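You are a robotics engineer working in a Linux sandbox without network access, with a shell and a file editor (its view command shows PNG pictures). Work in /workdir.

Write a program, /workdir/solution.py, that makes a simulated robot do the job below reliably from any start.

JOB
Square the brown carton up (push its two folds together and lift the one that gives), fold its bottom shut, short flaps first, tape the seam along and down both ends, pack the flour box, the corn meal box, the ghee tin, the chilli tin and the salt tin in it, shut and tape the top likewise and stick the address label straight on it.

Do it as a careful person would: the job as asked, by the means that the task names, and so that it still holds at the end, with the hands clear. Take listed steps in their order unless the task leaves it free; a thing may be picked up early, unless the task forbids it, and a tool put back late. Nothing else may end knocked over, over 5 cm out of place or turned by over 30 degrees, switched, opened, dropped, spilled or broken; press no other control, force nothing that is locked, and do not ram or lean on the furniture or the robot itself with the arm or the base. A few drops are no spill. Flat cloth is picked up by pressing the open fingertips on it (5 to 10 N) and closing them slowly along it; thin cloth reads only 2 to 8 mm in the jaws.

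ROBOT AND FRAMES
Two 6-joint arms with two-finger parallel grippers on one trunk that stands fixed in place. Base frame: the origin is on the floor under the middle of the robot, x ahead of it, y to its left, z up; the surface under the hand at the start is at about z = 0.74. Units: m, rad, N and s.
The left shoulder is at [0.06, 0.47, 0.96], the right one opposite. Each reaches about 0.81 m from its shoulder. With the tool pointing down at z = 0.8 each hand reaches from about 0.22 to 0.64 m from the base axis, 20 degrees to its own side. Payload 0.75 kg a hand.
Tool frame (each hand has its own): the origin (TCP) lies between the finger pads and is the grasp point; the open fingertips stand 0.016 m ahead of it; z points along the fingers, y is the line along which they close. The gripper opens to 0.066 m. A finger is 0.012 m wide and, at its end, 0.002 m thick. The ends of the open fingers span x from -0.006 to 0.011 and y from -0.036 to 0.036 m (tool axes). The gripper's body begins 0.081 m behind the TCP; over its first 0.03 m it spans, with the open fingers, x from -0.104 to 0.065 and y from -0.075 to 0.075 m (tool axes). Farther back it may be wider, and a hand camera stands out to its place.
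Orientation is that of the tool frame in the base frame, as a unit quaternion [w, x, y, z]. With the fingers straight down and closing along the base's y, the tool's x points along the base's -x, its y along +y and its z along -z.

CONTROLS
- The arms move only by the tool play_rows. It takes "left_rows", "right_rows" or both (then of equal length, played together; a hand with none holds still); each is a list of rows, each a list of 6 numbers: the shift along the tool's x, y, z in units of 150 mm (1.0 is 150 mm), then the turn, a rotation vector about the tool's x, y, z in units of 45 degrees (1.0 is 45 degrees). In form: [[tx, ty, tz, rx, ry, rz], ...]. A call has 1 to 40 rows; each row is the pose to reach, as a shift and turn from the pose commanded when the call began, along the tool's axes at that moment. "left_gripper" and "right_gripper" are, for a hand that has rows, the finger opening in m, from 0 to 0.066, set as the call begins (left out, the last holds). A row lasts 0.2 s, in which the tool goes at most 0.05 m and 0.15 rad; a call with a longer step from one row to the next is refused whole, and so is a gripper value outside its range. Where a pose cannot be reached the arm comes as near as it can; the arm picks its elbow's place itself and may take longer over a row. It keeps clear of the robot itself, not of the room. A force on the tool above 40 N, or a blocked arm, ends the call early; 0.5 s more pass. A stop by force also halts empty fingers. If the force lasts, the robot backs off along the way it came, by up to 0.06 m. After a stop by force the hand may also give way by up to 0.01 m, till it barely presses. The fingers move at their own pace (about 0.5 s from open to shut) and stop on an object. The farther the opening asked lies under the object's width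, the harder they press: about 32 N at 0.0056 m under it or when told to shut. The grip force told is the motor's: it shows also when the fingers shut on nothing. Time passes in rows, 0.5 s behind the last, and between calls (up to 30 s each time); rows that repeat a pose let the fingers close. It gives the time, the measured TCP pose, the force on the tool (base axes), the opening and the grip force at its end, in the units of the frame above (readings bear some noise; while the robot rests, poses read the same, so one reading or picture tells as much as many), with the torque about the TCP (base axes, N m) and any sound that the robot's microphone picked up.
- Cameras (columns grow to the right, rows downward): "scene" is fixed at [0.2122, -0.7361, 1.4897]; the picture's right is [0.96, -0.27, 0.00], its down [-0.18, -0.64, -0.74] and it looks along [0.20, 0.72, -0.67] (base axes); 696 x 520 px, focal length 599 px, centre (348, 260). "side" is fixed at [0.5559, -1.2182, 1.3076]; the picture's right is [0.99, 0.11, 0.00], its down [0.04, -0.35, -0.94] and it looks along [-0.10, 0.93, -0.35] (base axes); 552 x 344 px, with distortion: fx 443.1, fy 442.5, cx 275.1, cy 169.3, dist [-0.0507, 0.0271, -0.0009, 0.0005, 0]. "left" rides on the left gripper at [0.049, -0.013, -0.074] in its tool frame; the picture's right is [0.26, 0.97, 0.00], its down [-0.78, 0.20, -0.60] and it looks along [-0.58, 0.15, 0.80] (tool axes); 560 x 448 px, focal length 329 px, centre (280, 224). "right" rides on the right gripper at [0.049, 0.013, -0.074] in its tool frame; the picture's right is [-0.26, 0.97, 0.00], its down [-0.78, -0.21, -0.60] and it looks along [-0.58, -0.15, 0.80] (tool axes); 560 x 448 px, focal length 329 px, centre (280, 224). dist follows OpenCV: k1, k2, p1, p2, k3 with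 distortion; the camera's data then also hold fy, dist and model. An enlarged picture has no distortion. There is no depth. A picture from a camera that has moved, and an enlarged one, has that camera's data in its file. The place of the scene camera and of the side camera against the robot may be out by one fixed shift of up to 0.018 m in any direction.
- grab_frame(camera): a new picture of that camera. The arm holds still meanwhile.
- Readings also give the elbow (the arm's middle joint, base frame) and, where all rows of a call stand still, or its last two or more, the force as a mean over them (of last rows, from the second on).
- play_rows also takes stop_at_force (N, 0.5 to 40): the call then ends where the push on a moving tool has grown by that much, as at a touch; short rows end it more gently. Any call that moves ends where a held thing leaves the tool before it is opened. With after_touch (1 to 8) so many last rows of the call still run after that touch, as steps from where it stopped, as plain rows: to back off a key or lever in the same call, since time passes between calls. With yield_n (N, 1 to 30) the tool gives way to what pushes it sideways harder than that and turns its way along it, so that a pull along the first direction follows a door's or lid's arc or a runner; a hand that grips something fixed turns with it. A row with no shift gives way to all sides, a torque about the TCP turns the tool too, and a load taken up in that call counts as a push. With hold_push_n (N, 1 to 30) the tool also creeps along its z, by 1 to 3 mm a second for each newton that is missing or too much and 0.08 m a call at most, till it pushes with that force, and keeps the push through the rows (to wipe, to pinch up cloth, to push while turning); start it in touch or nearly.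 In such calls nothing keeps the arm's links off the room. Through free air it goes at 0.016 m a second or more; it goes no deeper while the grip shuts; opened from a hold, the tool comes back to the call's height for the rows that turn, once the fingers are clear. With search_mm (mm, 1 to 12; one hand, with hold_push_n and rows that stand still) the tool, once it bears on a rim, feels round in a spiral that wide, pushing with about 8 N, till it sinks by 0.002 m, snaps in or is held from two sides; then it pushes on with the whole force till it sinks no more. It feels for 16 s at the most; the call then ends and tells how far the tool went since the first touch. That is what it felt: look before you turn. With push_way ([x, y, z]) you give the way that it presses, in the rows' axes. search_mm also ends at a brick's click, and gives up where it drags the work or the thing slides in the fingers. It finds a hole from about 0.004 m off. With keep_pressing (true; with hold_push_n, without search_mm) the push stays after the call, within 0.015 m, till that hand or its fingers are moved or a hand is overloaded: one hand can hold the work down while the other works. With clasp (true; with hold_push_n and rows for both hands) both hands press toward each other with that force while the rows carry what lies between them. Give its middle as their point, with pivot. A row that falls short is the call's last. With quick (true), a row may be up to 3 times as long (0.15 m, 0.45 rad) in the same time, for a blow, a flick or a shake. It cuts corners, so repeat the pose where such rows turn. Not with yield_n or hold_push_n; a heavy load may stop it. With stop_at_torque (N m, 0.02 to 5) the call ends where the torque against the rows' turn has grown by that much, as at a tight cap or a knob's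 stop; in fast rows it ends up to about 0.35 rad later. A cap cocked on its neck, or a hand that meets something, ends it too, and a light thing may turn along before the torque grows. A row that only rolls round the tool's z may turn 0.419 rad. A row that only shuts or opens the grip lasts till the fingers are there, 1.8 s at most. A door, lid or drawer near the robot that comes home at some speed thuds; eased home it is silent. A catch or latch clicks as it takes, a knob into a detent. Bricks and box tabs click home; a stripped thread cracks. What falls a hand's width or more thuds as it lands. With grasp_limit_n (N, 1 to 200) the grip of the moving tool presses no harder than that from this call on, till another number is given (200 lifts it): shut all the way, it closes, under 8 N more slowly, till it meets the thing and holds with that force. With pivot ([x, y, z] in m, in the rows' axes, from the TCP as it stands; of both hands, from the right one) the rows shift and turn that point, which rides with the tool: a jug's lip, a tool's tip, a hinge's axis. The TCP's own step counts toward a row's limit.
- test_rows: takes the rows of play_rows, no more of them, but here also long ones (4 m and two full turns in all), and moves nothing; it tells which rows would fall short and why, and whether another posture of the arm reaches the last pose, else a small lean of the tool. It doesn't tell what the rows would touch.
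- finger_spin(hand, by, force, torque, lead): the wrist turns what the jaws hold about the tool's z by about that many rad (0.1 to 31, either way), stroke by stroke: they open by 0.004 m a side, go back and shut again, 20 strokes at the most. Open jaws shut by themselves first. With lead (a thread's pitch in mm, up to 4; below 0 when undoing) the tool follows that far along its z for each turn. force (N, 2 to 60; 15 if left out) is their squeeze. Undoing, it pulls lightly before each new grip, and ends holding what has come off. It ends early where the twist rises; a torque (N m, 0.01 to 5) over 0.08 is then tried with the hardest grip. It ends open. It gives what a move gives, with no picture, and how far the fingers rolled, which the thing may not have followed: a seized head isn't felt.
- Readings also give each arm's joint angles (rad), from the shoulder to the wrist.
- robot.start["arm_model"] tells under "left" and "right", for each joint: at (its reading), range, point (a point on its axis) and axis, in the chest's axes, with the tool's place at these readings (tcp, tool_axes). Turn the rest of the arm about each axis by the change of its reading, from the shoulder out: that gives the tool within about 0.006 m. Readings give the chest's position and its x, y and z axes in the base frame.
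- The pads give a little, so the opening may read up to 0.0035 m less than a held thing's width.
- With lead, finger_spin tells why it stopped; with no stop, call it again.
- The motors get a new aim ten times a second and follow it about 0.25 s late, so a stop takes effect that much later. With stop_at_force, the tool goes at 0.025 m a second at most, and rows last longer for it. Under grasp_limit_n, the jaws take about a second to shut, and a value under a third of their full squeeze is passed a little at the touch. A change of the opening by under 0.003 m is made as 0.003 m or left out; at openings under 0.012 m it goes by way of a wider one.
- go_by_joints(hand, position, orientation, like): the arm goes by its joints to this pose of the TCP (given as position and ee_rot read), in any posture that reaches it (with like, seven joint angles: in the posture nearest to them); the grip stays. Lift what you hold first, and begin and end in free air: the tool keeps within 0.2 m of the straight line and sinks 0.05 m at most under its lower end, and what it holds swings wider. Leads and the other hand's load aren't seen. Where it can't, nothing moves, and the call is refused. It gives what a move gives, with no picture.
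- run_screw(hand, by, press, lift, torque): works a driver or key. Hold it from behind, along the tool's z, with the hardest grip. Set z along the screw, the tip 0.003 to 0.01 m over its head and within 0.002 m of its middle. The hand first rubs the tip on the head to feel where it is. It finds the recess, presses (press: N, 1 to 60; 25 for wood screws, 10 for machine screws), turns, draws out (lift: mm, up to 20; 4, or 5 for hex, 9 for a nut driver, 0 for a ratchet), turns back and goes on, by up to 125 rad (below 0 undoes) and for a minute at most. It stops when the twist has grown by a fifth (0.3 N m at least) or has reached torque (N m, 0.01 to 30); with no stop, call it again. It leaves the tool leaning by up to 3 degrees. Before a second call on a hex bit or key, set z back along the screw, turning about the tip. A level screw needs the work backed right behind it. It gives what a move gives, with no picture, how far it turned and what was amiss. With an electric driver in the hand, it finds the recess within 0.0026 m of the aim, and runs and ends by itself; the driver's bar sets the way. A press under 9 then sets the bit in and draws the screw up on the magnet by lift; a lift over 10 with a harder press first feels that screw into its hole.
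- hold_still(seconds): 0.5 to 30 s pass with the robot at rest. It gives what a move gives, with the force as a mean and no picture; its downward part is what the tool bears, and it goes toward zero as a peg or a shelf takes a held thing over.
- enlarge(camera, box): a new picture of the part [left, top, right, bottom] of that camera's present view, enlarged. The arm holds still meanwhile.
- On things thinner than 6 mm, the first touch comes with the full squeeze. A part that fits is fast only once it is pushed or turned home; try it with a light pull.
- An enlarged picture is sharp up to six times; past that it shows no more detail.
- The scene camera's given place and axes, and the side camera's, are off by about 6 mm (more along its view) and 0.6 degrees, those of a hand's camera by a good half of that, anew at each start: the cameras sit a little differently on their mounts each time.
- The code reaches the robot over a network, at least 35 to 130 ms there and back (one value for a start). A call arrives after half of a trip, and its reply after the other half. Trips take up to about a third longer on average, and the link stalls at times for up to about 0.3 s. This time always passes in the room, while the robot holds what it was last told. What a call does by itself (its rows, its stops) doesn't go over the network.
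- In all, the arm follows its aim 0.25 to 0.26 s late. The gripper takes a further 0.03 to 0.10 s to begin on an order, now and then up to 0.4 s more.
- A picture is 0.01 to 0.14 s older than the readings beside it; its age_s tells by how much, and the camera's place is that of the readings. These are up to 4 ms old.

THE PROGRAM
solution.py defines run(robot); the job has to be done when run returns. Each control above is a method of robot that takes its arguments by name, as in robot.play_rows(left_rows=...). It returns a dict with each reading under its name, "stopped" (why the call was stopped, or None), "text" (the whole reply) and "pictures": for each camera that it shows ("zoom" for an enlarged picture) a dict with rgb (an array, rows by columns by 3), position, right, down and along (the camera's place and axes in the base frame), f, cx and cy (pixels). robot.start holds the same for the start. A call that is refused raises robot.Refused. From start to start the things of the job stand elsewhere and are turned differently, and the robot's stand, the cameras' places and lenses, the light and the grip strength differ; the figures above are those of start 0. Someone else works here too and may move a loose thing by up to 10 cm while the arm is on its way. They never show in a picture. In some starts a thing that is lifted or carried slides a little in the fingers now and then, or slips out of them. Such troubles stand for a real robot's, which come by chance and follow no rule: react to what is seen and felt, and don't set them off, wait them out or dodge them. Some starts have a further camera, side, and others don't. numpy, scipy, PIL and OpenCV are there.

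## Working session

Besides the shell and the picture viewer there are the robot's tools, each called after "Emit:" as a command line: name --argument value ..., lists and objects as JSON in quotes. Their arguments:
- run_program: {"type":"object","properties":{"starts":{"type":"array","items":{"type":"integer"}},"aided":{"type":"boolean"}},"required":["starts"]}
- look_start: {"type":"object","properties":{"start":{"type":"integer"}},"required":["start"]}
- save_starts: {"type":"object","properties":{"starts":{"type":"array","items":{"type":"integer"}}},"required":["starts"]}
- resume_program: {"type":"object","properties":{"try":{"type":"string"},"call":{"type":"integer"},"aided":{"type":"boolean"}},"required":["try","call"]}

Start 0 reads:
clock: 0.0
left_position: [0.3395, 0.2978, 1.0161]
left_ee_rot: [-0.007, 0.001, 1.0, 0.003]
left_contact_force: [-0.6, 0.0, -0.9]
left_torque: [0.01, -0.04, -0.02]
left_finger_gap: 0.0659
left_gripper_force: 0.1
left_joint angles: [0.55, -0.08, 0.0, 1.812, 0.002, 1.426, 0.546]
left_elbow: [0.0902, 0.452, 1.2639]
right_position: [0.2871, 0.0147, 0.9476]
right_ee_rot: [-0.004, -0.002, 1.0, -0.007]
right_contact_force: [0.0, 0.2, 0.4]
right_torque: [-0.06, -0.02, 0.03]
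right_finger_gap: 0.0659
right_gripper_force: 0.0
right_joint angles: [1.131, 0.7, 0.0, 0.885, 0.002, 1.574, 1.127]
right_elbow: [0.161, -0.254, 1.1508]
chest position: [0.0, -0.0, 0.9602]
chest axes: [[1.0, -0.0002, 0.0], [0.0002, 1.0, 0.0], [0.0, 0.0, 1.0]]
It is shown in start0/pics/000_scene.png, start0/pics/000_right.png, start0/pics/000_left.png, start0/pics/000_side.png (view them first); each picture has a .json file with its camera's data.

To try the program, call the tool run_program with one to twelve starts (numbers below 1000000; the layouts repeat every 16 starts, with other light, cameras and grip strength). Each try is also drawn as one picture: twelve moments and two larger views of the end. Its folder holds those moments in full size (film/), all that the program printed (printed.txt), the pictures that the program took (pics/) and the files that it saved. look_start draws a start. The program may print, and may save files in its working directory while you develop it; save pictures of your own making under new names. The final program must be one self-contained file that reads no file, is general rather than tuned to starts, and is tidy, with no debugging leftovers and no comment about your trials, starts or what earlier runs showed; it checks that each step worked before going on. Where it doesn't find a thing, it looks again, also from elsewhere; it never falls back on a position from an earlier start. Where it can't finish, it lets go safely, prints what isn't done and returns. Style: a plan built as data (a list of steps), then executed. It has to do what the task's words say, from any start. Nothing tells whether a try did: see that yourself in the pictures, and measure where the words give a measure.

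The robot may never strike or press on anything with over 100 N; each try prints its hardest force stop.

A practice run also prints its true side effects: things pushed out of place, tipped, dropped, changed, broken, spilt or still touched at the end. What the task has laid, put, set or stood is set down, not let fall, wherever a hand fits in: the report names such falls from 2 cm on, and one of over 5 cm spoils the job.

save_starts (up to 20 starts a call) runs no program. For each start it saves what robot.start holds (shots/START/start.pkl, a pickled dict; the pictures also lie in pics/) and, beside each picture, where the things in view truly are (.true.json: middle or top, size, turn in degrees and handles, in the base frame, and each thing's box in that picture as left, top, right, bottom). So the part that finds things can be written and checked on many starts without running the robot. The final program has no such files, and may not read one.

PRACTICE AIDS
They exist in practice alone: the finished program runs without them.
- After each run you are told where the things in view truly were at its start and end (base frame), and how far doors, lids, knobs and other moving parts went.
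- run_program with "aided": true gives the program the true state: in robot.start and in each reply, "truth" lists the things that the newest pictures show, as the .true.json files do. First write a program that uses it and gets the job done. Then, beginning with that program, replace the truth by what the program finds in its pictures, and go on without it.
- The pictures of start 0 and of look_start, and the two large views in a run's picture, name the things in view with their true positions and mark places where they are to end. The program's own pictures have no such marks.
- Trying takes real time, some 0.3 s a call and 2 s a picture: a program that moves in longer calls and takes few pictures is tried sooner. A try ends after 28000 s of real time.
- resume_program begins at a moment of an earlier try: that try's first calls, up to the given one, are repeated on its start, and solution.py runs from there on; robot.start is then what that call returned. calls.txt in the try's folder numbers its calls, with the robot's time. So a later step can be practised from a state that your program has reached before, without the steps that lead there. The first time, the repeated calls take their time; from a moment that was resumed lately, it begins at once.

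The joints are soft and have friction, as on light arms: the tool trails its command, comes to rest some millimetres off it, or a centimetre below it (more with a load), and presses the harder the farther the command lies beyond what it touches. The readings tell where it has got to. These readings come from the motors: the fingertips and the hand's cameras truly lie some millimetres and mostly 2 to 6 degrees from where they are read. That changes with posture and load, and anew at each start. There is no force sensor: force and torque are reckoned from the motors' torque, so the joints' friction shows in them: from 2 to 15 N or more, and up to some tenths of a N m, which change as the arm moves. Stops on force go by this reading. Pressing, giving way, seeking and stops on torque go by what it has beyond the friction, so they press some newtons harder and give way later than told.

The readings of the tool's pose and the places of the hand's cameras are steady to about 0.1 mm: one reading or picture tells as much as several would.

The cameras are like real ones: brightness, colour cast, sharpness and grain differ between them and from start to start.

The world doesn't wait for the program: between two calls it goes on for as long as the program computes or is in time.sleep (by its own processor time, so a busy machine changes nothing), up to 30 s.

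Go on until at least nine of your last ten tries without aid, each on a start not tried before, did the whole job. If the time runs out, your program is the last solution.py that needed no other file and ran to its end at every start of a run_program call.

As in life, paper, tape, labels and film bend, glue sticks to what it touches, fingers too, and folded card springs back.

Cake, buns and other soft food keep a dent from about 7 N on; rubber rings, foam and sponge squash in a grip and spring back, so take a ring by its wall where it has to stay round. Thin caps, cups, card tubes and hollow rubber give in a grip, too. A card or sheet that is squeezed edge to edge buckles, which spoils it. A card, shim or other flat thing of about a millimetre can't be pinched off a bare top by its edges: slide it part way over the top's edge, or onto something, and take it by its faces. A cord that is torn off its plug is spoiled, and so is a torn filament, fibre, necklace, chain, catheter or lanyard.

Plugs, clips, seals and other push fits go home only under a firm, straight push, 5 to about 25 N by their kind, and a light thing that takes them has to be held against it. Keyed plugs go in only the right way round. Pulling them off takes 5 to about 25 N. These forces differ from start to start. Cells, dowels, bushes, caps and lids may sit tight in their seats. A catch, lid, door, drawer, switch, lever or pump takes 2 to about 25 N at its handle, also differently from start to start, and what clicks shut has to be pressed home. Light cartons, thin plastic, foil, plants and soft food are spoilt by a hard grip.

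```bash
cd /workdir; ls -laR . | head -50; cat start0/pics/*.json; nproc; free -g; python3 -c "import sys; print(sys.version)"; pip list 2>/dev/null
```

```text
.:
total 16
drwxr-xr-x  4 agent agent 4096 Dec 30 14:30 .
drwxr-xr-x 22 root  root  4096 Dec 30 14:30 ..
drwxr-xr-x  2 agent agent 4096 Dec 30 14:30 pics
drwxr-xr-x  3 agent agent 4096 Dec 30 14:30 start0

./pics:
total 8
drwxr-xr-x 2 agent agent 4096 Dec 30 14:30 .
drwxr-xr-x 4 agent agent 4096 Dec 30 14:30 ..

./start0:
total 12
drwxr-xr-x 3 agent agent 4096 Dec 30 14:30 .
drwxr-xr-x 4 agent agent 4096 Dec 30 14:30 ..
drwxr-xr-x 2 agent agent 4096 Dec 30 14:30 pics

./start0/pics:
total 1468
drwxr-xr-x 2 agent agent   4096 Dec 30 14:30 .
drwxr-xr-x 3 agent agent   4096 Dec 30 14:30 ..
-rw-r--r-- 1 agent agent    196 Jan  1  1970 000_left.json
-rw-r--r-- 1 agent agent 396914 Jan  1  1970 000_left.png
-rw-r--r-- 1 agent agent    199 Jan  1  1970 000_right.json
-rw-r--r-- 1 agent agent 286541 Jan  1  1970 000_right.png
-rw-r--r-- 1 agent agent    197 Jan  1  1970 000_scene.json
-rw-r--r-- 1 agent agent 550897 Jan  1  1970 000_scene.png
-rw-r--r-- 1 agent agent    277 Jan  1  1970 000_side.json
-rw-r--r-- 1 agent agent 241121 Jan  1  1970 000_side.png
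{"position": [0.2922, 0.2844, 1.0901], "right": [-0.2552, 0.9668, 0.01], "down": [0.7839, 0.2009, 0.5875], "along": [0.5659, 0.1579, -0.8092], "f": 329.0, "cx": 280.0, "cy": 224.0, "age_s": 0.133}{"position": [0.2387, 0.0293, 1.0218], "right": [0.2517, 0.9677, -0.0158], "down": [0.782, -0.1936, 0.5926], "along": [0.5703, -0.1615, -0.8054], "f": 329.0, "cx": 280.0, "cy": 224.0, "age_s": 0.139}{"position": [0.2122, -0.7361, 1.4897], "right": [0.9636, -0.2675, 0.0], "down": [-0.1787, -0.6438, -0.744], "along": [0.199, 0.7169, -0.6682], "f": 599.0, "cx": 348.0, "cy": 260.0, "age_s": 0.108}{"position": [0.5559, -1.2182, 1.3076], "right": [0.9937, 0.1117, 0.0], "down": [0.0392, -0.3482, -0.9366], "along": [-0.1046, 0.9307, -0.3504], "f": 443.1, "cx": 275.1, "cy": 169.3, "fy": 442.5, "dist": [-0.0507, 0.0271, -0.0009, 0.0005, 0], "model": "radial", "age_s": 0.136}2
               total        used        free      shared  buff/cache   available
Mem:               3           0           3           0           0           3
Swap:              0           0           0
3.13.15 (main, Aug  5 2026, 12:25:43) [GCC 15.3.0]
```

View /workdir/start0/pics/000_scene.png

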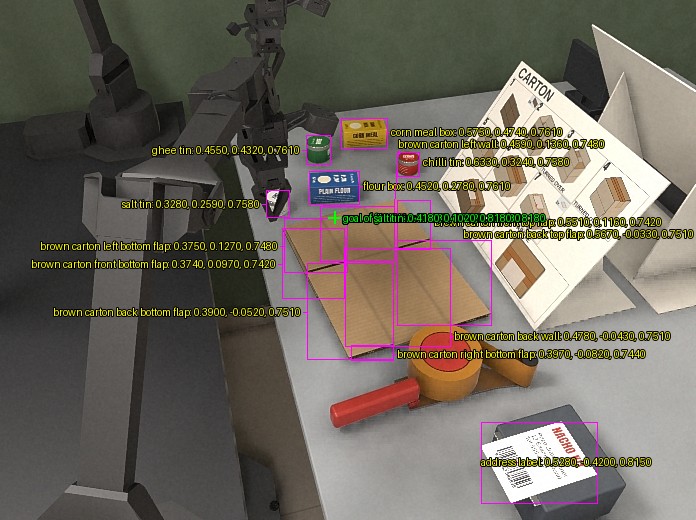

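View /workdir/start0/pics/000_side.png

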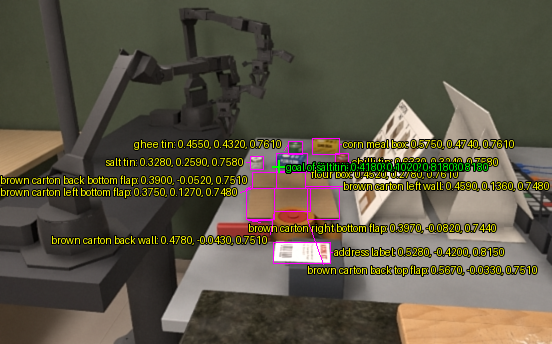

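View /workdir/start0/pics/000_left.png

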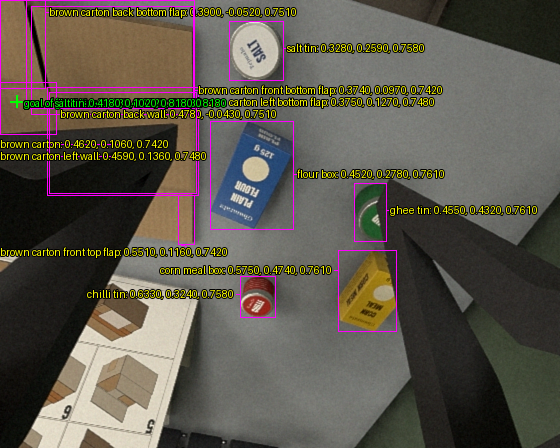

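View /workdir/start0/pics/000_right.png

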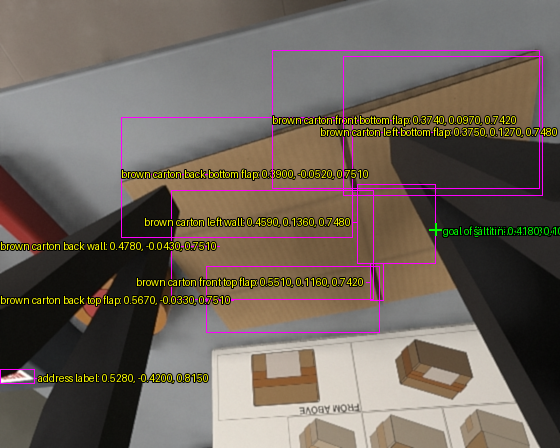

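Emit:
save_starts --starts '[0,1,2,3,4,5,6,7,8,9,10,11,12,13,14,15]'

```text
shots/0: start.pkl, pics/000_scene.true.json, pics/000_right.true.json, pics/000_left.true.json, pics/000_side.true.json
shots/1: start.pkl, pics/000_scene.true.json, pics/000_right.true.json, pics/000_left.true.json, pics/000_side.true.json
shots/2: start.pkl, pics/000_scene.true.json, pics/000_right.true.json, pics/000_left.true.json, pics/000_side.true.json
shots/3: start.pkl, pics/000_scene.true.json, pics/000_right.true.json, pics/000_left.true.json, pics/000_side.true.json
shots/4: start.pkl, pics/000_scene.true.json, pics/000_right.true.json, pics/000_left.true.json, pics/000_side.true.json
shots/5: start.pkl, pics/000_scene.true.json, pics/000_right.true.json, pics/000_left.true.json, pics/000_side.true.json
shots/6: start.pkl, pics/000_scene.true.json, pics/000_right.true.json, pics/000_left.true.json, pics/000_side.true.json
shots/7: start.pkl, pics/000_scene.true.json, pics/000_right.true.json, pics/000_left.true.json, pics/000_side.true.json
shots/8: start.pkl, pics/000_scene.true.json, pics/000_right.true.json, pics/000_left.true.json, pics/000_side.true.json
shots/9: start.pkl, pics/000_scene.true.json, pics/000_right.true.json, pics/000_left.true.json, pics/000_side.true.json
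shots/10: start.pkl, pics/000_scene.true.json, pics/000_right.true.json, pics/000_left.true.json, pics/000_side.true.json
shots/11: start.pkl, pics/000_scene.true.json, pics/000_right.true.json, pics/000_left.true.json, pics/000_side.true.json
shots/12: start.pkl, pics/000_scene.true.json, pics/000_right.true.json, pics/000_left.true.json, pics/000_side.true.json
shots/13: start.pkl, pics/000_scene.true.json, pics/000_right.true.json, pics/000_left.true.json, pics/000_side.true.json
shots/14: start.pkl, pics/000_scene.true.json, pics/000_right.true.json, pics/000_left.true.json, pics/000_side.true.json
shots/15: start.pkl, pics/000_scene.true.json, pics/000_right.true.json, pics/000_left.true.json, pics/000_side.true.json
```

```bash
cd /workdir; ls -R shots/0; python3 -c "
import json
d=json.load(open('shots/0/pics/000_scene.true.json'))
for t in (d if isinstance(d,list) else d.items()): print(t)
import pickle
s=pickle.load(open('shots/0/start.pkl','rb'))
for k,v in s.items():
    if k=='pictures':
        for c,p in v.items(): print(c,{a:(b if a!='rgb' else b.shape) for a,b in p.items()})
    else: print(k,v)
"; python3 -c "import cv2,scipy,numpy,PIL;print(cv2.__version__,scipy.__version__,numpy.__version__,PIL.__version__)"; python3 -c "import mujoco"; python3 -c "import matplotlib"; which gcc
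```

```text
shots/0:
pics
start.pkl

shots/0/pics:
000_left.json
000_left.png
000_left.true.json
000_right.json
000_right.png
000_right.true.json
000_scene.json
000_scene.png
000_scene.true.json
000_side.json
000_side.png
000_side.true.json
('time_s', 0.0)
('things', [{'name': 'brown carton', 'centre': [0.462, 0.106, 0.742], 'size': [0.21, 0.101, 0.004], 'yaw': -84.0, 'tilt': 0, 'foot_top_z': [0.74, 0.743]}, {'name': 'flour box', 'centre': [0.452, 0.278, 0.761], 'size': [0.054, 0.1, 0.042], 'yaw': -101.0, 'tilt': 0, 'foot_top_z': [0.74, 0.782], 'box': [309, 171, 359, 204]}, {'name': 'brown carton inside', 'top': [0.418, 0.102, 0.818], 'size': [0.198, 0.138], 'yaw': -84.0}, {'name': 'corn meal box', 'centre': [0.575, 0.474, 0.761], 'size': [0.054, 0.1, 0.042], 'yaw': -98.0, 'tilt': 0, 'foot_top_z': [0.74, 0.782], 'box': [341, 118, 387, 148]}, {'name': 'ghee tin', 'centre': [0.455, 0.432, 0.761], 'size': [0.054, 0.054, 0.042], 'yaw': 67.0, 'tilt': 0, 'foot_top_z': [0.74, 0.782], 'box': [306, 135, 330, 164]}, {'name': 'chilli tin', 'centre': [0.633, 0.324, 0.758], 'size': [0.046, 0.046, 0.036], 'yaw': 168.0, 'tilt': 0, 'foot_top_z': [0.74, 0.776], 'box': [397, 152, 419, 176]}, {'name': 'salt tin', 'centre': [0.328, 0.259, 0.758], 'size': [0.046, 0.046, 0.036], 'yaw': -134.0, 'tilt': 0, 'foot_top_z': [0.74, 0.776], 'box': [266, 190, 289, 217]}, {'name': 'address label', 'centre': [0.528, -0.42, 0.815], 'size': [0.076, 0.114, 0.0], 'yaw': -88.0, 'tilt': 0, 'foot_top_z': [0.814, 0.816], 'box': [481, 422, 597, 503]}, {'name': 'brown carton back bottom flap', 'centre': [0.39, -0.052, 0.751], 'handles': [[0.364, -0.089, 0.751]], 'moves': 'turns', 'axis': [0.11, -0.99, 0.0], 'pivot': [0.428, -0.048, 0.751], 'now': 0.0, 'shut_open': [90.0, 0.0], 'box': [307, 263, 393, 359]}, {'name':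 'brown carton front bottom flap', 'centre': [0.374, 0.097, 0.742], 'handles': [[0.341, 0.127, 0.742]], 'moves': 'turns', 'axis': [-0.11, 0.99, 0.0], 'pivot': [0.412, 0.101, 0.742], 'now': 0.0, 'shut_open': [90.0, 0.0], 'box': [282, 228, 344, 298]}, {'name': 'brown carton left bottom flap', 'centre': [0.375, 0.127, 0.748], 'handles': [[0.348, 0.1, 0.749]], 'moves': 'turns', 'axis': [0.11, -0.99, 0.03], 'pivot': [0.413, 0.131, 0.748], 'now': 0.0, 'shut_open': [90.0, 0.0], 'box': [284, 218, 347, 272]}, {'name': 'brown carton right bottom flap', 'centre': [0.397, -0.082, 0.744], 'handles': [[0.365, -0.061, 0.744]], 'moves': 'turns', 'axis': [-0.11, 0.99, -0.03], 'pivot': [0.435, -0.078, 0.744], 'now': -0.0, 'shut_open': [90.0, 0.0], 'box': [351, 345, 393, 360]}, {'name': 'brown carton back wall', 'centre': [0.478, -0.043, 0.751], 'moves': 'turns', 'axis': [-0.99, -0.11, 0.0], 'pivot': [0.49, -0.147, 0.749], 'now': 178.0, 'shut_open': [90.0, 0.0], 'box': [345, 248, 450, 346]}, {'name': 'brown carton left wall', 'centre': [0.459, 0.136, 0.748], 'moves': 'turns', 'axis': [-0.99, -0.11, 0.0], 'pivot': [0.467, 0.062, 0.749], 'now': 2.0, 'shut_open': [90.0, 0.0], 'box': [320, 206, 394, 261]}, {'name': 'brown carton back top flap', 'centre': [0.567, -0.033, 0.751], 'handles': [[0.596, -0.03, 0.751]], 'moves': 'turns', 'axis': [-0.11, 0.99, 0.0], 'pivot': [0.529, -0.037, 0.751], 'now': 0.0, 'shut_open': [90.0, 0.0], 'box': [397, 240, 491, 325]}, {'name': 'brown carton front top flap', 'centre': [0.551, 0.116, 0.742], 'handles': [[0.58, 0.119, 0.742]], 'moves': 'turns', 'axis': [0.11, -0.99, 0.0], 'pivot': [0.513, 0.112, 0.742], 'now': 0.0, 'shut_open': [90.0, 0.0], 'box': [397, 200, 430, 249]}])
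stopped None
text clock: 0.0
left_position: [0.3395, 0.2978, 1.0161]
left_ee_rot: [-0.007, 0.001, 1.0, 0.003]
left_contact_force: [-0.6, 0.0, -0.9]
left_torque: [0.01, -0.04, -0.02]
left_finger_gap: 0.0659
left_gripper_force: 0.1
left_joint angles: [0.55, -0.08, 0.0, 1.812, 0.002, 1.426, 0.546]
left_elbow: [0.0902, 0.452, 1.2639]
right_position: [0.2871, 0.0147, 0.9476]
right_ee_rot: [-0.004, -0.002, 1.0, -0.007]
right_contact_force: [0.0, 0.2, 0.4]
right_torque: [-0.06, -0.02, 0.03]
right_finger_gap: 0.0659
right_gripper_force: 0.0
right_joint angles: [1.131, 0.7, 0.0, 0.885, 0.002, 1.574, 1.127]
right_elbow: [0.161, -0.254, 1.1508]
chest position: [0.0, -0.0, 0.9602]
chest axes: [[1.0, -0.0002, 0.0], [0.0002, 1.0, 0.0], [0.0, 0.0, 1.0]]
clock 0.0
left_position [0.3395, 0.2978, 1.0161]
left_ee_rot [-0.007, 0.001, 1.0, 0.003]
left_contact_force [-0.6, 0.0, -0.9]
left_torque [0.01, -0.04, -0.02]
left_finger_gap 0.0659
left_gripper_force 0.1
left_joint angles [0.55, -0.08, 0.0, 1.812, 0.002, 1.426, 0.546]
left_elbow [0.0902, 0.452, 1.2639]
right_position [0.2871, 0.0147, 0.9476]
right_ee_rot [-0.004, -0.002, 1.0, -0.007]
right_contact_force [0.0, 0.2, 0.4]
right_torque [-0.06, -0.02, 0.03]
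right_finger_gap 0.0659
right_gripper_force 0.0
right_joint angles [1.131, 0.7, 0.0, 0.885, 0.002, 1.574, 1.127]
right_elbow [0.161, -0.254, 1.1508]
chest position [0.0, -0.0, 0.9602]
chest axes [[1.0, -0.0002, 0.0], [0.0002, 1.0, 0.0], [0.0, 0.0, 1.0]]
scene {'position': array([ 0.2122, -0.7361,  1.4897]), 'right': array([ 0.9636, -0.2675,  0.    ]), 'down': array([-0.1787, -0.6438, -0.744 ]), 'along': array([ 0.199 ,  0.7169, -0.6682]), 'f': 599.0, 'cx': 348.0, 'cy': 260.0, 'age_s': 0.108, 'rgb': (520, 696, 3)}
right {'position': array([0.2387, 0.0293, 1.0218]), 'right': array([ 0.2517,  0.9677, -0.0158]), 'down': array([ 0.782 , -0.1936,  0.5926]), 'along': array([ 0.5703, -0.1615, -0.8054]), 'f': 329.0, 'cx': 280.0, 'cy': 224.0, 'age_s': 0.139, 'rgb': (448, 560, 3)}
left {'position': array([0.2922, 0.2844, 1.0901]), 'right': array([-0.2552,  0.9668,  0.01  ]), 'down': array([0.7839, 0.2009, 0.5875]), 'along': array([ 0.5659,  0.1579, -0.8092]), 'f': 329.0, 'cx': 280.0, 'cy': 224.0, 'age_s': 0.133, 'rgb': (448, 560, 3)}
side {'position': array([ 0.5559, -1.2182,  1.3076]), 'right': array([0.9937, 0.1117, 0.    ]), 'down': array([ 0.0392, -0.3482, -0.9366]), 'along': array([-0.1046,  0.9307, -0.3504]), 'f': 443.1, 'cx': 275.1, 'cy': 169.3, 'fy': 442.5, 'dist': array([-0.0507,  0.0271, -0.0009,  0.0005,  0.    ]), 'model': 'radial', 'age_s': 0.136, 'rgb': (344, 552, 3)}
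arm_model {'left': {'at': [0.5503, -0.08098, 0.0, 1.812, 0.00227, 1.42558, 0.54699], 'range': [[-3.05433, 3.05433], [-1.81514, 1.22173], [0.0, 0.0], [0.03491, 3.10669], [-3.05433, 3.05433], [-1.8326, 2.19911], [-3.05433, 3.05433]], 'point': [[0.06, 0.47, -0.048], [0.06, 0.47, 0.0], [0.06, 0.47, 0.0], [0.0899, 0.4516, 0.3038], [0.2582, 0.3484, 0.2719], [0.3423, 0.2967, 0.2559], [0.3409, 0.2974, 0.1512]], 'axis': [[0.0, 0.0, -1.0], [0.523, 0.8523, 0.0], [0.0, 0.0, 0.0], [0.523, 0.8523, 0.0], [-0.8414, 0.5163, 0.1597], [0.5227, 0.8525, -0.0023], [0.0142, -0.006, 0.9999]], 'slides': [False, False, False, False, False, False, False], 'tcp': [0.3396, 0.2979, 0.0562], 'tool_axes': [[-0.9999, 0.0022, 0.0134], [0.0023, 1.0, 0.006], [-0.0134, 0.006, -0.9999]]}, 'right': {'at': [1.13167, 0.69935, 0.0, 0.88488, 0.00227, 1.57429, 1.12783], 'range': [[-3.05433, 3.05433], [-1.81514, 1.22173], [0.0, 0.0], [0.03491, 3.10669], [-3.05433, 3.05433], [-1.8326, 2.19911], [-3.05433, 3.05433]], 'point': [[0.06, -0.47, -0.048], [0.06, -0.47, 0.0], [0.06, -0.47, 0.0], [0.1615, -0.254, 0.1912], [0.2465, -0.0729, 0.1886], [0.289, 0.0176, 0.1872], [0.288, 0.0161, 0.0825]], 'axis': [[0.0, 0.0, 1.0], [-0.9051, 0.4251, 0.0], [0.0, 0.0, 0.0], [-0.9051, 0.4251, 0.0], [0.4251, 0.9051, -0.0134], [-0.9051, 0.4251, 0.0023], [-0.0093, -0.0144, -0.9999]], 'slides': [False, False, False, False, False, False, False], 'tcp': [0.2872, 0.0147, -0.0125], 'tool_axes': [[-1.0, -0.003, 0.0085], [-0.0031, 0.9999, -0.0144], [-0.0085, -0.0144, -0.9999]]}}
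4.12.0 1.16.1 2.3.5 12.3.0Traceback (most recent call last):
  File "<string>", line 1, in <module>
    import matplotlib
ModuleNotFoundError: No module named 'matplotlib'
which: no gcc in (/usr/local/sbin:/usr/local/bin:/usr/sbin:/usr/bin:/sbin:/bin)
```

```bash
cd /workdir; python3 -c "
import pickle,numpy as np,cv2,json
ims=[]
for i in range(16):
    s=pickle.load(open(f'shots/{i}/start.pkl','rb'))
    im=s['pictures']['scene']['rgb'].copy()
    cv2.putText(im,str(i),(10,40),0,1.2,(255,255,0),2)
    ims.append(im)
    print(i,list(s['pictures']),s['left_position'],s['right_position'],s['pictures']['scene']['position'],s['pictures']['scene']['rgb'].shape,s['pictures']['left']['rgb'].shape,s['pictures']['left']['f'], s['arm_model']['left']['point'][1], s['chest position'])
    d=json.load(open(f'shots/{i}/pics/000_scene.true.json'))
    for t in d['things']:
        if 'size' in t: print('    ',t['name'],t.get('centre',t.get('top')),t['size'],t['yaw'])
for k in range(4):
    m=np.vstack([np.hstack(ims[4*k:4*k+2]),np.hstack(ims[4*k+2:4*k+4])])
    cv2.imwrite(f'/tmp/m{k}.png',m[:,:,::-1])
"
```

```text
0 ['scene', 'right', 'left', 'side'] [0.3395, 0.2978, 1.0161] [0.2871, 0.0147, 0.9476] [ 0.2122 -0.7361  1.4897] (520, 696, 3) (448, 560, 3) 329.0 [0.06, 0.47, 0.0] [0.0, -0.0, 0.9602]
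     brown carton [0.462, 0.106, 0.742] [0.21, 0.101, 0.004] -84.0
     flour box [0.452, 0.278, 0.761] [0.054, 0.1, 0.042] -101.0
     brown carton inside [0.418, 0.102, 0.818] [0.198, 0.138] -84.0
     corn meal box [0.575, 0.474, 0.761] [0.054, 0.1, 0.042] -98.0
     ghee tin [0.455, 0.432, 0.761] [0.054, 0.054, 0.042] 67.0
     chilli tin [0.633, 0.324, 0.758] [0.046, 0.046, 0.036] 168.0
     salt tin [0.328, 0.259, 0.758] [0.046, 0.046, 0.036] -134.0
     address label [0.528, -0.42, 0.815] [0.076, 0.114, 0.0] -88.0
1 ['scene', 'right', 'left', 'side'] [0.4501, 0.3744, 1.0392] [0.2838, -0.0474, 0.9487] [ 0.5385 -0.644   1.6242] (520, 696, 3) (448, 560, 3) 329.0 [0.06, 0.47, 0.0] [0.0002, 0.0, 0.9601]
     flour box [0.62, 0.308, 0.761] [0.054, 0.1, 0.042] -93.0
     brown carton inside [0.332, 0.086, 0.818] [0.198, 0.138] -91.0
     corn meal box [0.731, 0.37, 0.761] [0.054, 0.1, 0.042] 6.0
     ghee tin [0.624, 0.458, 0.761] [0.054, 0.054, 0.042] 84.0
     chilli tin [0.559, 0.208, 0.758] [0.046, 0.046, 0.036] 151.0
     salt tin [0.461, 0.404, 0.758] [0.046, 0.046, 0.036] -81.0
     address label [0.534, -0.435, 0.815] [0.076, 0.114, 0.0] -112.0
2 ['scene', 'right', 'left', 'side'] [0.3479, 0.3838, 1.0192] [0.2835, 0.0524, 0.9468] [0.9749 0.4613 1.4845] (520, 696, 3) (448, 560, 3) 329.0 [0.06, 0.47, 0.0] [-0.0001, 0.0, 0.96]
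     brown carton [0.37, 0.205, 0.742] [0.21, 0.101, 0.004] -90.0
     flour box [0.495, 0.374, 0.761] [0.054, 0.1, 0.042] 74.0
     brown carton inside [0.325, 0.205, 0.818] [0.198, 0.138] -90.0
     corn meal box [0.442, 0.542, 0.761] [0.054, 0.1, 0.042] -91.0
     ghee tin [0.342, 0.431, 0.761] [0.054, 0.054, 0.042] 68.0
     chilli tin [0.23, 0.383, 0.758] [0.046, 0.046, 0.036] -97.0
     salt tin [0.267, 0.513, 0.758] [0.046, 0.046, 0.036] -13.0
     address label [0.475, -0.31, 0.815] [0.076, 0.114, 0.0] -90.0
     red tape gun [0.384, -0.151, 0.769] [0.307, 0.125, 0.058] 10.0
3 ['scene', 'right', 'left', 'side'] [0.3971, 0.4153, 1.0781] [0.3521, 0.01, 0.9777] [-0.4304 -1.147   1.8956] (520, 696, 3) (448, 560, 3) 329.0 [0.06, 0.47, 0.0] [0.0001, -0.0001, 0.96]
     brown carton [0.369, 0.206, 0.742] [0.21, 0.101, 0.004] -80.0
     flour box [0.594, 0.34, 0.761] [0.054, 0.1, 0.042] 102.0
     brown carton inside [0.325, 0.199, 0.818] [0.198, 0.138] -80.0
     corn meal box [0.336, 0.544, 0.761] [0.054, 0.1, 0.042] 82.0
     ghee tin [0.608, 0.475, 0.761] [0.054, 0.054, 0.042] -56.0
     chilli tin [0.525, 0.426, 0.758] [0.046, 0.046, 0.036] 84.0
     salt tin [0.286, 0.375, 0.758] [0.046, 0.046, 0.036] -155.0
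     address label [0.431, -0.408, 0.815] [0.076, 0.114, 0.0] -61.0
     red tape gun [0.424, -0.199, 0.769] [0.307, 0.125, 0.058] 0.0
4 ['scene', 'right', 'left', 'side'] [0.3575, 0.4408, 0.9796] [0.2874, 0.0151, 0.9475] [ 1.107  -0.347   1.4418] (520, 696, 3) (448, 560, 3) 329.0 [0.06, 0.47, 0.0] [0.0001, 0.0, 0.96]
     brown carton [0.47, 0.155, 0.742] [0.21, 0.101, 0.004] -90.0
     flour box [0.654, 0.399, 0.761] [0.054, 0.1, 0.042] -104.0
     brown carton inside [0.425, 0.155, 0.818] [0.198, 0.138] -90.0
     corn meal box [0.58, 0.515, 0.761] [0.054, 0.1, 0.042] 138.0
     ghee tin [0.398, 0.312, 0.761] [0.054, 0.054, 0.042] 114.0
     chilli tin [0.397, 0.517, 0.758] [0.046, 0.046, 0.036] 169.0
     salt tin [0.622, 0.294, 0.758] [0.046, 0.046, 0.036] -123.0
     address label [0.575, -0.36, 0.815] [0.076, 0.114, 0.0] -90.0
5 ['scene', 'right', 'left', 'side'] [0.3616, 0.3106, 1.0569] [0.2874, 0.0057, 0.9473] [-0.0088 -0.7894  1.8838] (520, 696, 3) (448, 560, 3) 329.0 [0.06, 0.47, 0.0] [0.0001, -0.0001, 0.9601]
     brown carton [0.47, 0.105, 0.742] [0.21, 0.101, 0.004] -90.0
     flour box [0.597, 0.292, 0.761] [0.054, 0.1, 0.042] 114.0
     brown carton inside [0.425, 0.105, 0.818] [0.198, 0.138] -90.0
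     corn meal box [0.585, 0.402, 0.761] [0.054, 0.1, 0.042] -109.0
     ghee tin [0.396, 0.262, 0.761] [0.054, 0.054, 0.042] -10.0
     chilli tin [0.403, 0.452, 0.758] [0.046, 0.046, 0.036] -39.0
     salt tin [0.329, 0.366, 0.758] [0.046, 0.046, 0.036] 108.0
     address label [0.575, -0.41, 0.815] [0.076, 0.114, 0.0] -90.0
6 ['scene', 'right', 'left', 'side'] [0.344, 0.3711, 1.0596] [0.2877, 0.016, 0.9852] [ 1.0363 -0.4261  1.5085] (520, 696, 3) (448, 560, 3) 329.0 [0.06, 0.47, 0.0] [0.0001, -0.0001, 0.9602]
     brown carton [0.46, 0.141, 0.742] [0.21, 0.101, 0.004] -104.0
     flour box [0.626, 0.404, 0.761] [0.054, 0.1, 0.042] -100.0
     brown carton inside [0.417, 0.152, 0.818] [0.198, 0.138] -104.0
     corn meal box [0.265, 0.304, 0.761] [0.054, 0.1, 0.042] -10.0
     ghee tin [0.525, 0.344, 0.761] [0.054, 0.054, 0.042] 0.0
     chilli tin [0.314, 0.462, 0.758] [0.046, 0.046, 0.036] 159.0
     salt tin [0.403, 0.332, 0.758] [0.046, 0.046, 0.036] 148.0
     address label [0.644, -0.371, 0.815] [0.076, 0.114, 0.0] -96.0
7 ['scene', 'right', 'left', 'side'] [0.35, 0.4603, 1.0191] [0.2861, 0.0282, 0.9474] [0.9386 0.3869 1.6052] (520, 696, 3) (448, 560, 3) 329.0 [0.06, 0.47, 0.0] [0.0, 0.0001, 0.96]
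     brown carton [0.419, 0.132, 0.742] [0.21, 0.101, 0.004] -109.0
     flour box [0.393, 0.371, 0.761] [0.054, 0.1, 0.042] 1.0
     brown carton inside [0.377, 0.146, 0.818] [0.198, 0.138] -109.0
     corn meal box [0.541, 0.351, 0.761] [0.054, 0.1, 0.042] -175.0
     ghee tin [0.291, 0.327, 0.761] [0.054, 0.054, 0.042] 85.0
     chilli tin [0.242, 0.409, 0.758] [0.046, 0.046, 0.036] -69.0
     salt tin [0.341, 0.53, 0.758] [0.046, 0.046, 0.036] 84.0
     address label [0.422, -0.469, 0.815] [0.076, 0.114, 0.0] -67.0
8 ['scene', 'right', 'left', 'side'] [0.2787, 0.3939, 1.0541] [0.2828, 0.0544, 0.9462] [0.9506 0.5363 1.5884] (520, 696, 3) (448, 560, 3) 329.0 [0.06, 0.47, 0.0] [0.0001, 0.0, 0.96]
     brown carton [0.438, 0.176, 0.742] [0.21, 0.101, 0.004] -90.0
     flour box [0.456, 0.448, 0.761] [0.054, 0.1, 0.042] -35.0
     brown carton inside [0.394, 0.176, 0.818] [0.198, 0.138] -90.0
     corn meal box [0.575, 0.519, 0.761] [0.054, 0.1, 0.042] 24.0
     ghee tin [0.298, 0.356, 0.761] [0.054, 0.054, 0.042] -72.0
     chilli tin [0.446, 0.635, 0.758] [0.046, 0.046, 0.036] -171.0
     salt tin [0.28, 0.47, 0.758] [0.046, 0.046, 0.036] 159.0
     address label [0.438, -0.37, 0.815] [0.076, 0.114, 0.0] -64.0
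9 ['scene', 'right', 'left', 'side'] [0.4268, 0.3641, 1.0582] [0.2875, -0.0241, 1.0602] [ 0.156  -0.6492  1.6548] (520, 696, 3) (448, 560, 3) 329.0 [0.06, 0.47, 0.0] [-0.0, 0.0, 0.9601]
     brown carton [0.423, 0.102, 0.742] [0.21, 0.101, 0.004] -94.0
     flour box [0.608, 0.311, 0.761] [0.054, 0.1, 0.042] -37.0
     brown carton inside [0.378, 0.105, 0.818] [0.198, 0.138] -94.0
     corn meal box [0.54, 0.492, 0.761] [0.054, 0.1, 0.042] 10.0
     ghee tin [0.369, 0.281, 0.761] [0.054, 0.054, 0.042] -147.0
     chilli tin [0.481, 0.382, 0.758] [0.046, 0.046, 0.036] -93.0
     address label [0.62, -0.43, 0.815] [0.076, 0.114, 0.0] -112.0
10 ['scene', 'right', 'left', 'side'] [0.3397, 0.3919, 1.0521] [0.287, 0.0077, 0.9476] [1.0145 0.2119 1.6169] (520, 696, 3) (448, 560, 3) 329.0 [0.06, 0.47, 0.0] [0.0001, 0.0, 0.9601]
     brown carton [0.387, 0.111, 0.742] [0.21, 0.101, 0.004] -110.0
     flour box [0.315, 0.455, 0.761] [0.054, 0.1, 0.042] -58.0
     brown carton inside [0.345, 0.127, 0.818] [0.198, 0.138] -110.0
     corn meal box [0.451, 0.34, 0.761] [0.054, 0.1, 0.042] -175.0
     ghee tin [0.34, 0.303, 0.761] [0.054, 0.054, 0.042] -114.0
     chilli tin [0.228, 0.221, 0.758] [0.046, 0.046, 0.036] -87.0
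     salt tin [0.568, 0.326, 0.758] [0.046, 0.046, 0.036] -19.0
     address label [0.539, -0.428, 0.815] [0.076, 0.114, 0.0] -80.0
11 ['scene', 'right', 'left', 'side'] [0.3172, 0.4822, 1.0515] [0.2847, 0.0449, 0.9465] [ 0.1913 -0.5861  1.5813] (520, 696, 3) (448, 560, 3) 329.0 [0.06, 0.47, 0.0] [-0.0001, 0.0001, 0.9599]
     brown carton [0.469, 0.183, 0.742] [0.21, 0.101, 0.004] -81.0
     flour box [0.587, 0.405, 0.761] [0.054, 0.1, 0.042] 154.0
     brown carton inside [0.425, 0.177, 0.818] [0.198, 0.138] -81.0
     corn meal box [0.614, 0.587, 0.761] [0.054, 0.1, 0.042] 156.0
     ghee tin [0.444, 0.489, 0.761] [0.054, 0.054, 0.042] -97.0
     chilli tin [0.46, 0.574, 0.758] [0.046, 0.046, 0.036] 103.0
     salt tin [0.392, 0.374, 0.758] [0.046, 0.046, 0.036] 94.0
     address label [0.637, -0.327, 0.815] [0.076, 0.114, 0.0] -85.0
12 ['scene', 'right', 'left', 'side'] [0.3912, 0.383, 0.994] [0.3942, -0.6036, 0.9365] [1.0122 0.4511 1.493 ] (520, 696, 3) (448, 560, 3) 329.0 [0.06, 0.47, 0.0] [-0.0001, 0.0001, 0.9599]
     brown carton [0.478, 0.088, 0.742] [0.21, 0.101, 0.004] -170.0
     flour box [0.501, 0.315, 0.761] [0.054, 0.1, 0.042] -61.0
     brown carton inside [0.47, 0.132, 0.818] [0.198, 0.138] -170.0
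     corn meal box [0.394, 0.485, 0.761] [0.054, 0.1, 0.042] 35.0
     ghee tin [0.35, 0.37, 0.761] [0.054, 0.054, 0.042] 138.0
     chilli tin [0.609, 0.354, 0.758] [0.046, 0.046, 0.036] -66.0
     salt tin [0.268, 0.235, 0.758] [0.046, 0.046, 0.036] 142.0
     address label [0.428, -0.421, 0.815] [0.076, 0.114, 0.0] -100.0
     label feeder [0.454, -0.425, 0.777] [0.12, 0.118, 0.075] -100.0
     red tape gun [0.515, -0.269, 0.769] [0.307, 0.125, 0.058] -1.0
13 ['scene', 'right', 'left', 'side'] [0.3818, 0.4077, 1.0435] [0.2878, -0.0091, 0.9481] [-0.0867 -0.8254  1.8975] (520, 696, 3) (448, 560, 3) 329.0 [0.06, 0.47, 0.0] [0.0001, 0.0, 0.96]
     brown carton [0.486, 0.102, 0.742] [0.21, 0.101, 0.004] -93.0
     flour box [0.455, 0.362, 0.761] [0.054, 0.1, 0.042] -10.0
     brown carton inside [0.441, 0.105, 0.818] [0.198, 0.138] -93.0
     corn meal box [0.603, 0.507, 0.761] [0.054, 0.1, 0.042] -128.0
     ghee tin [0.462, 0.255, 0.761] [0.054, 0.054, 0.042] 110.0
     chilli tin [0.333, 0.277, 0.758] [0.046, 0.046, 0.036] 100.0
     salt tin [0.327, 0.361, 0.758] [0.046, 0.046, 0.036] 57.0
     address label [0.602, -0.427, 0.815] [0.076, 0.114, 0.0] -113.0
14 ['scene', 'right', 'left', 'side'] [0.284, 0.4398, 1.0641] [0.2851, 0.0354, 0.9469] [ 0.2274 -0.4108  1.7187] (520, 696, 3) (448, 560, 3) 329.0 [0.06, 0.47, 0.0] [-0.0002, 0.0001, 0.9599]
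     brown carton [0.52, 0.205, 0.742] [0.21, 0.101, 0.004] -90.0
     flour box [0.652, 0.369, 0.761] [0.054, 0.1, 0.042] -37.0
     brown carton inside [0.475, 0.205, 0.818] [0.198, 0.138] -90.0
     corn meal box [0.653, 0.546, 0.761] [0.054, 0.1, 0.042] 9.0
     ghee tin [0.374, 0.515, 0.761] [0.054, 0.054, 0.042] 85.0
     chilli tin [0.564, 0.565, 0.758] [0.046, 0.046, 0.036] 38.0
     salt tin [0.346, 0.404, 0.758] [0.046, 0.046, 0.036] 89.0
     address label [0.625, -0.31, 0.815] [0.076, 0.114, 0.0] -90.0
     red tape gun [0.534, -0.151, 0.769] [0.307, 0.125, 0.058] 10.0
15 ['scene', 'right', 'left', 'side'] [0.3486, 0.4068, 1.0583] [0.2878, -0.0201, 1.062] [ 0.1186 -0.6934  1.5211] (520, 696, 3) (448, 560, 3) 329.0 [0.06, 0.47, 0.0] [0.0002, 0.0001, 0.9601]
     brown carton [0.384, 0.122, 0.742] [0.21, 0.101, 0.004] -64.0
     flour box [0.608, 0.331, 0.761] [0.054, 0.1, 0.042] -108.0
     brown carton inside [0.344, 0.102, 0.818] [0.198, 0.138] -64.0
     corn meal box [0.592, 0.47, 0.761] [0.054, 0.1, 0.042] -7.0
     ghee tin [0.478, 0.466, 0.761] [0.054, 0.054, 0.042] 96.0
     chilli tin [0.363, 0.296, 0.758] [0.046, 0.046, 0.036] -109.0
     salt tin [0.333, 0.382, 0.758] [0.046, 0.046, 0.036] 98.0
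     address label [0.491, -0.431, 0.815] [0.076, 0.114, 0.0] -87.0
```

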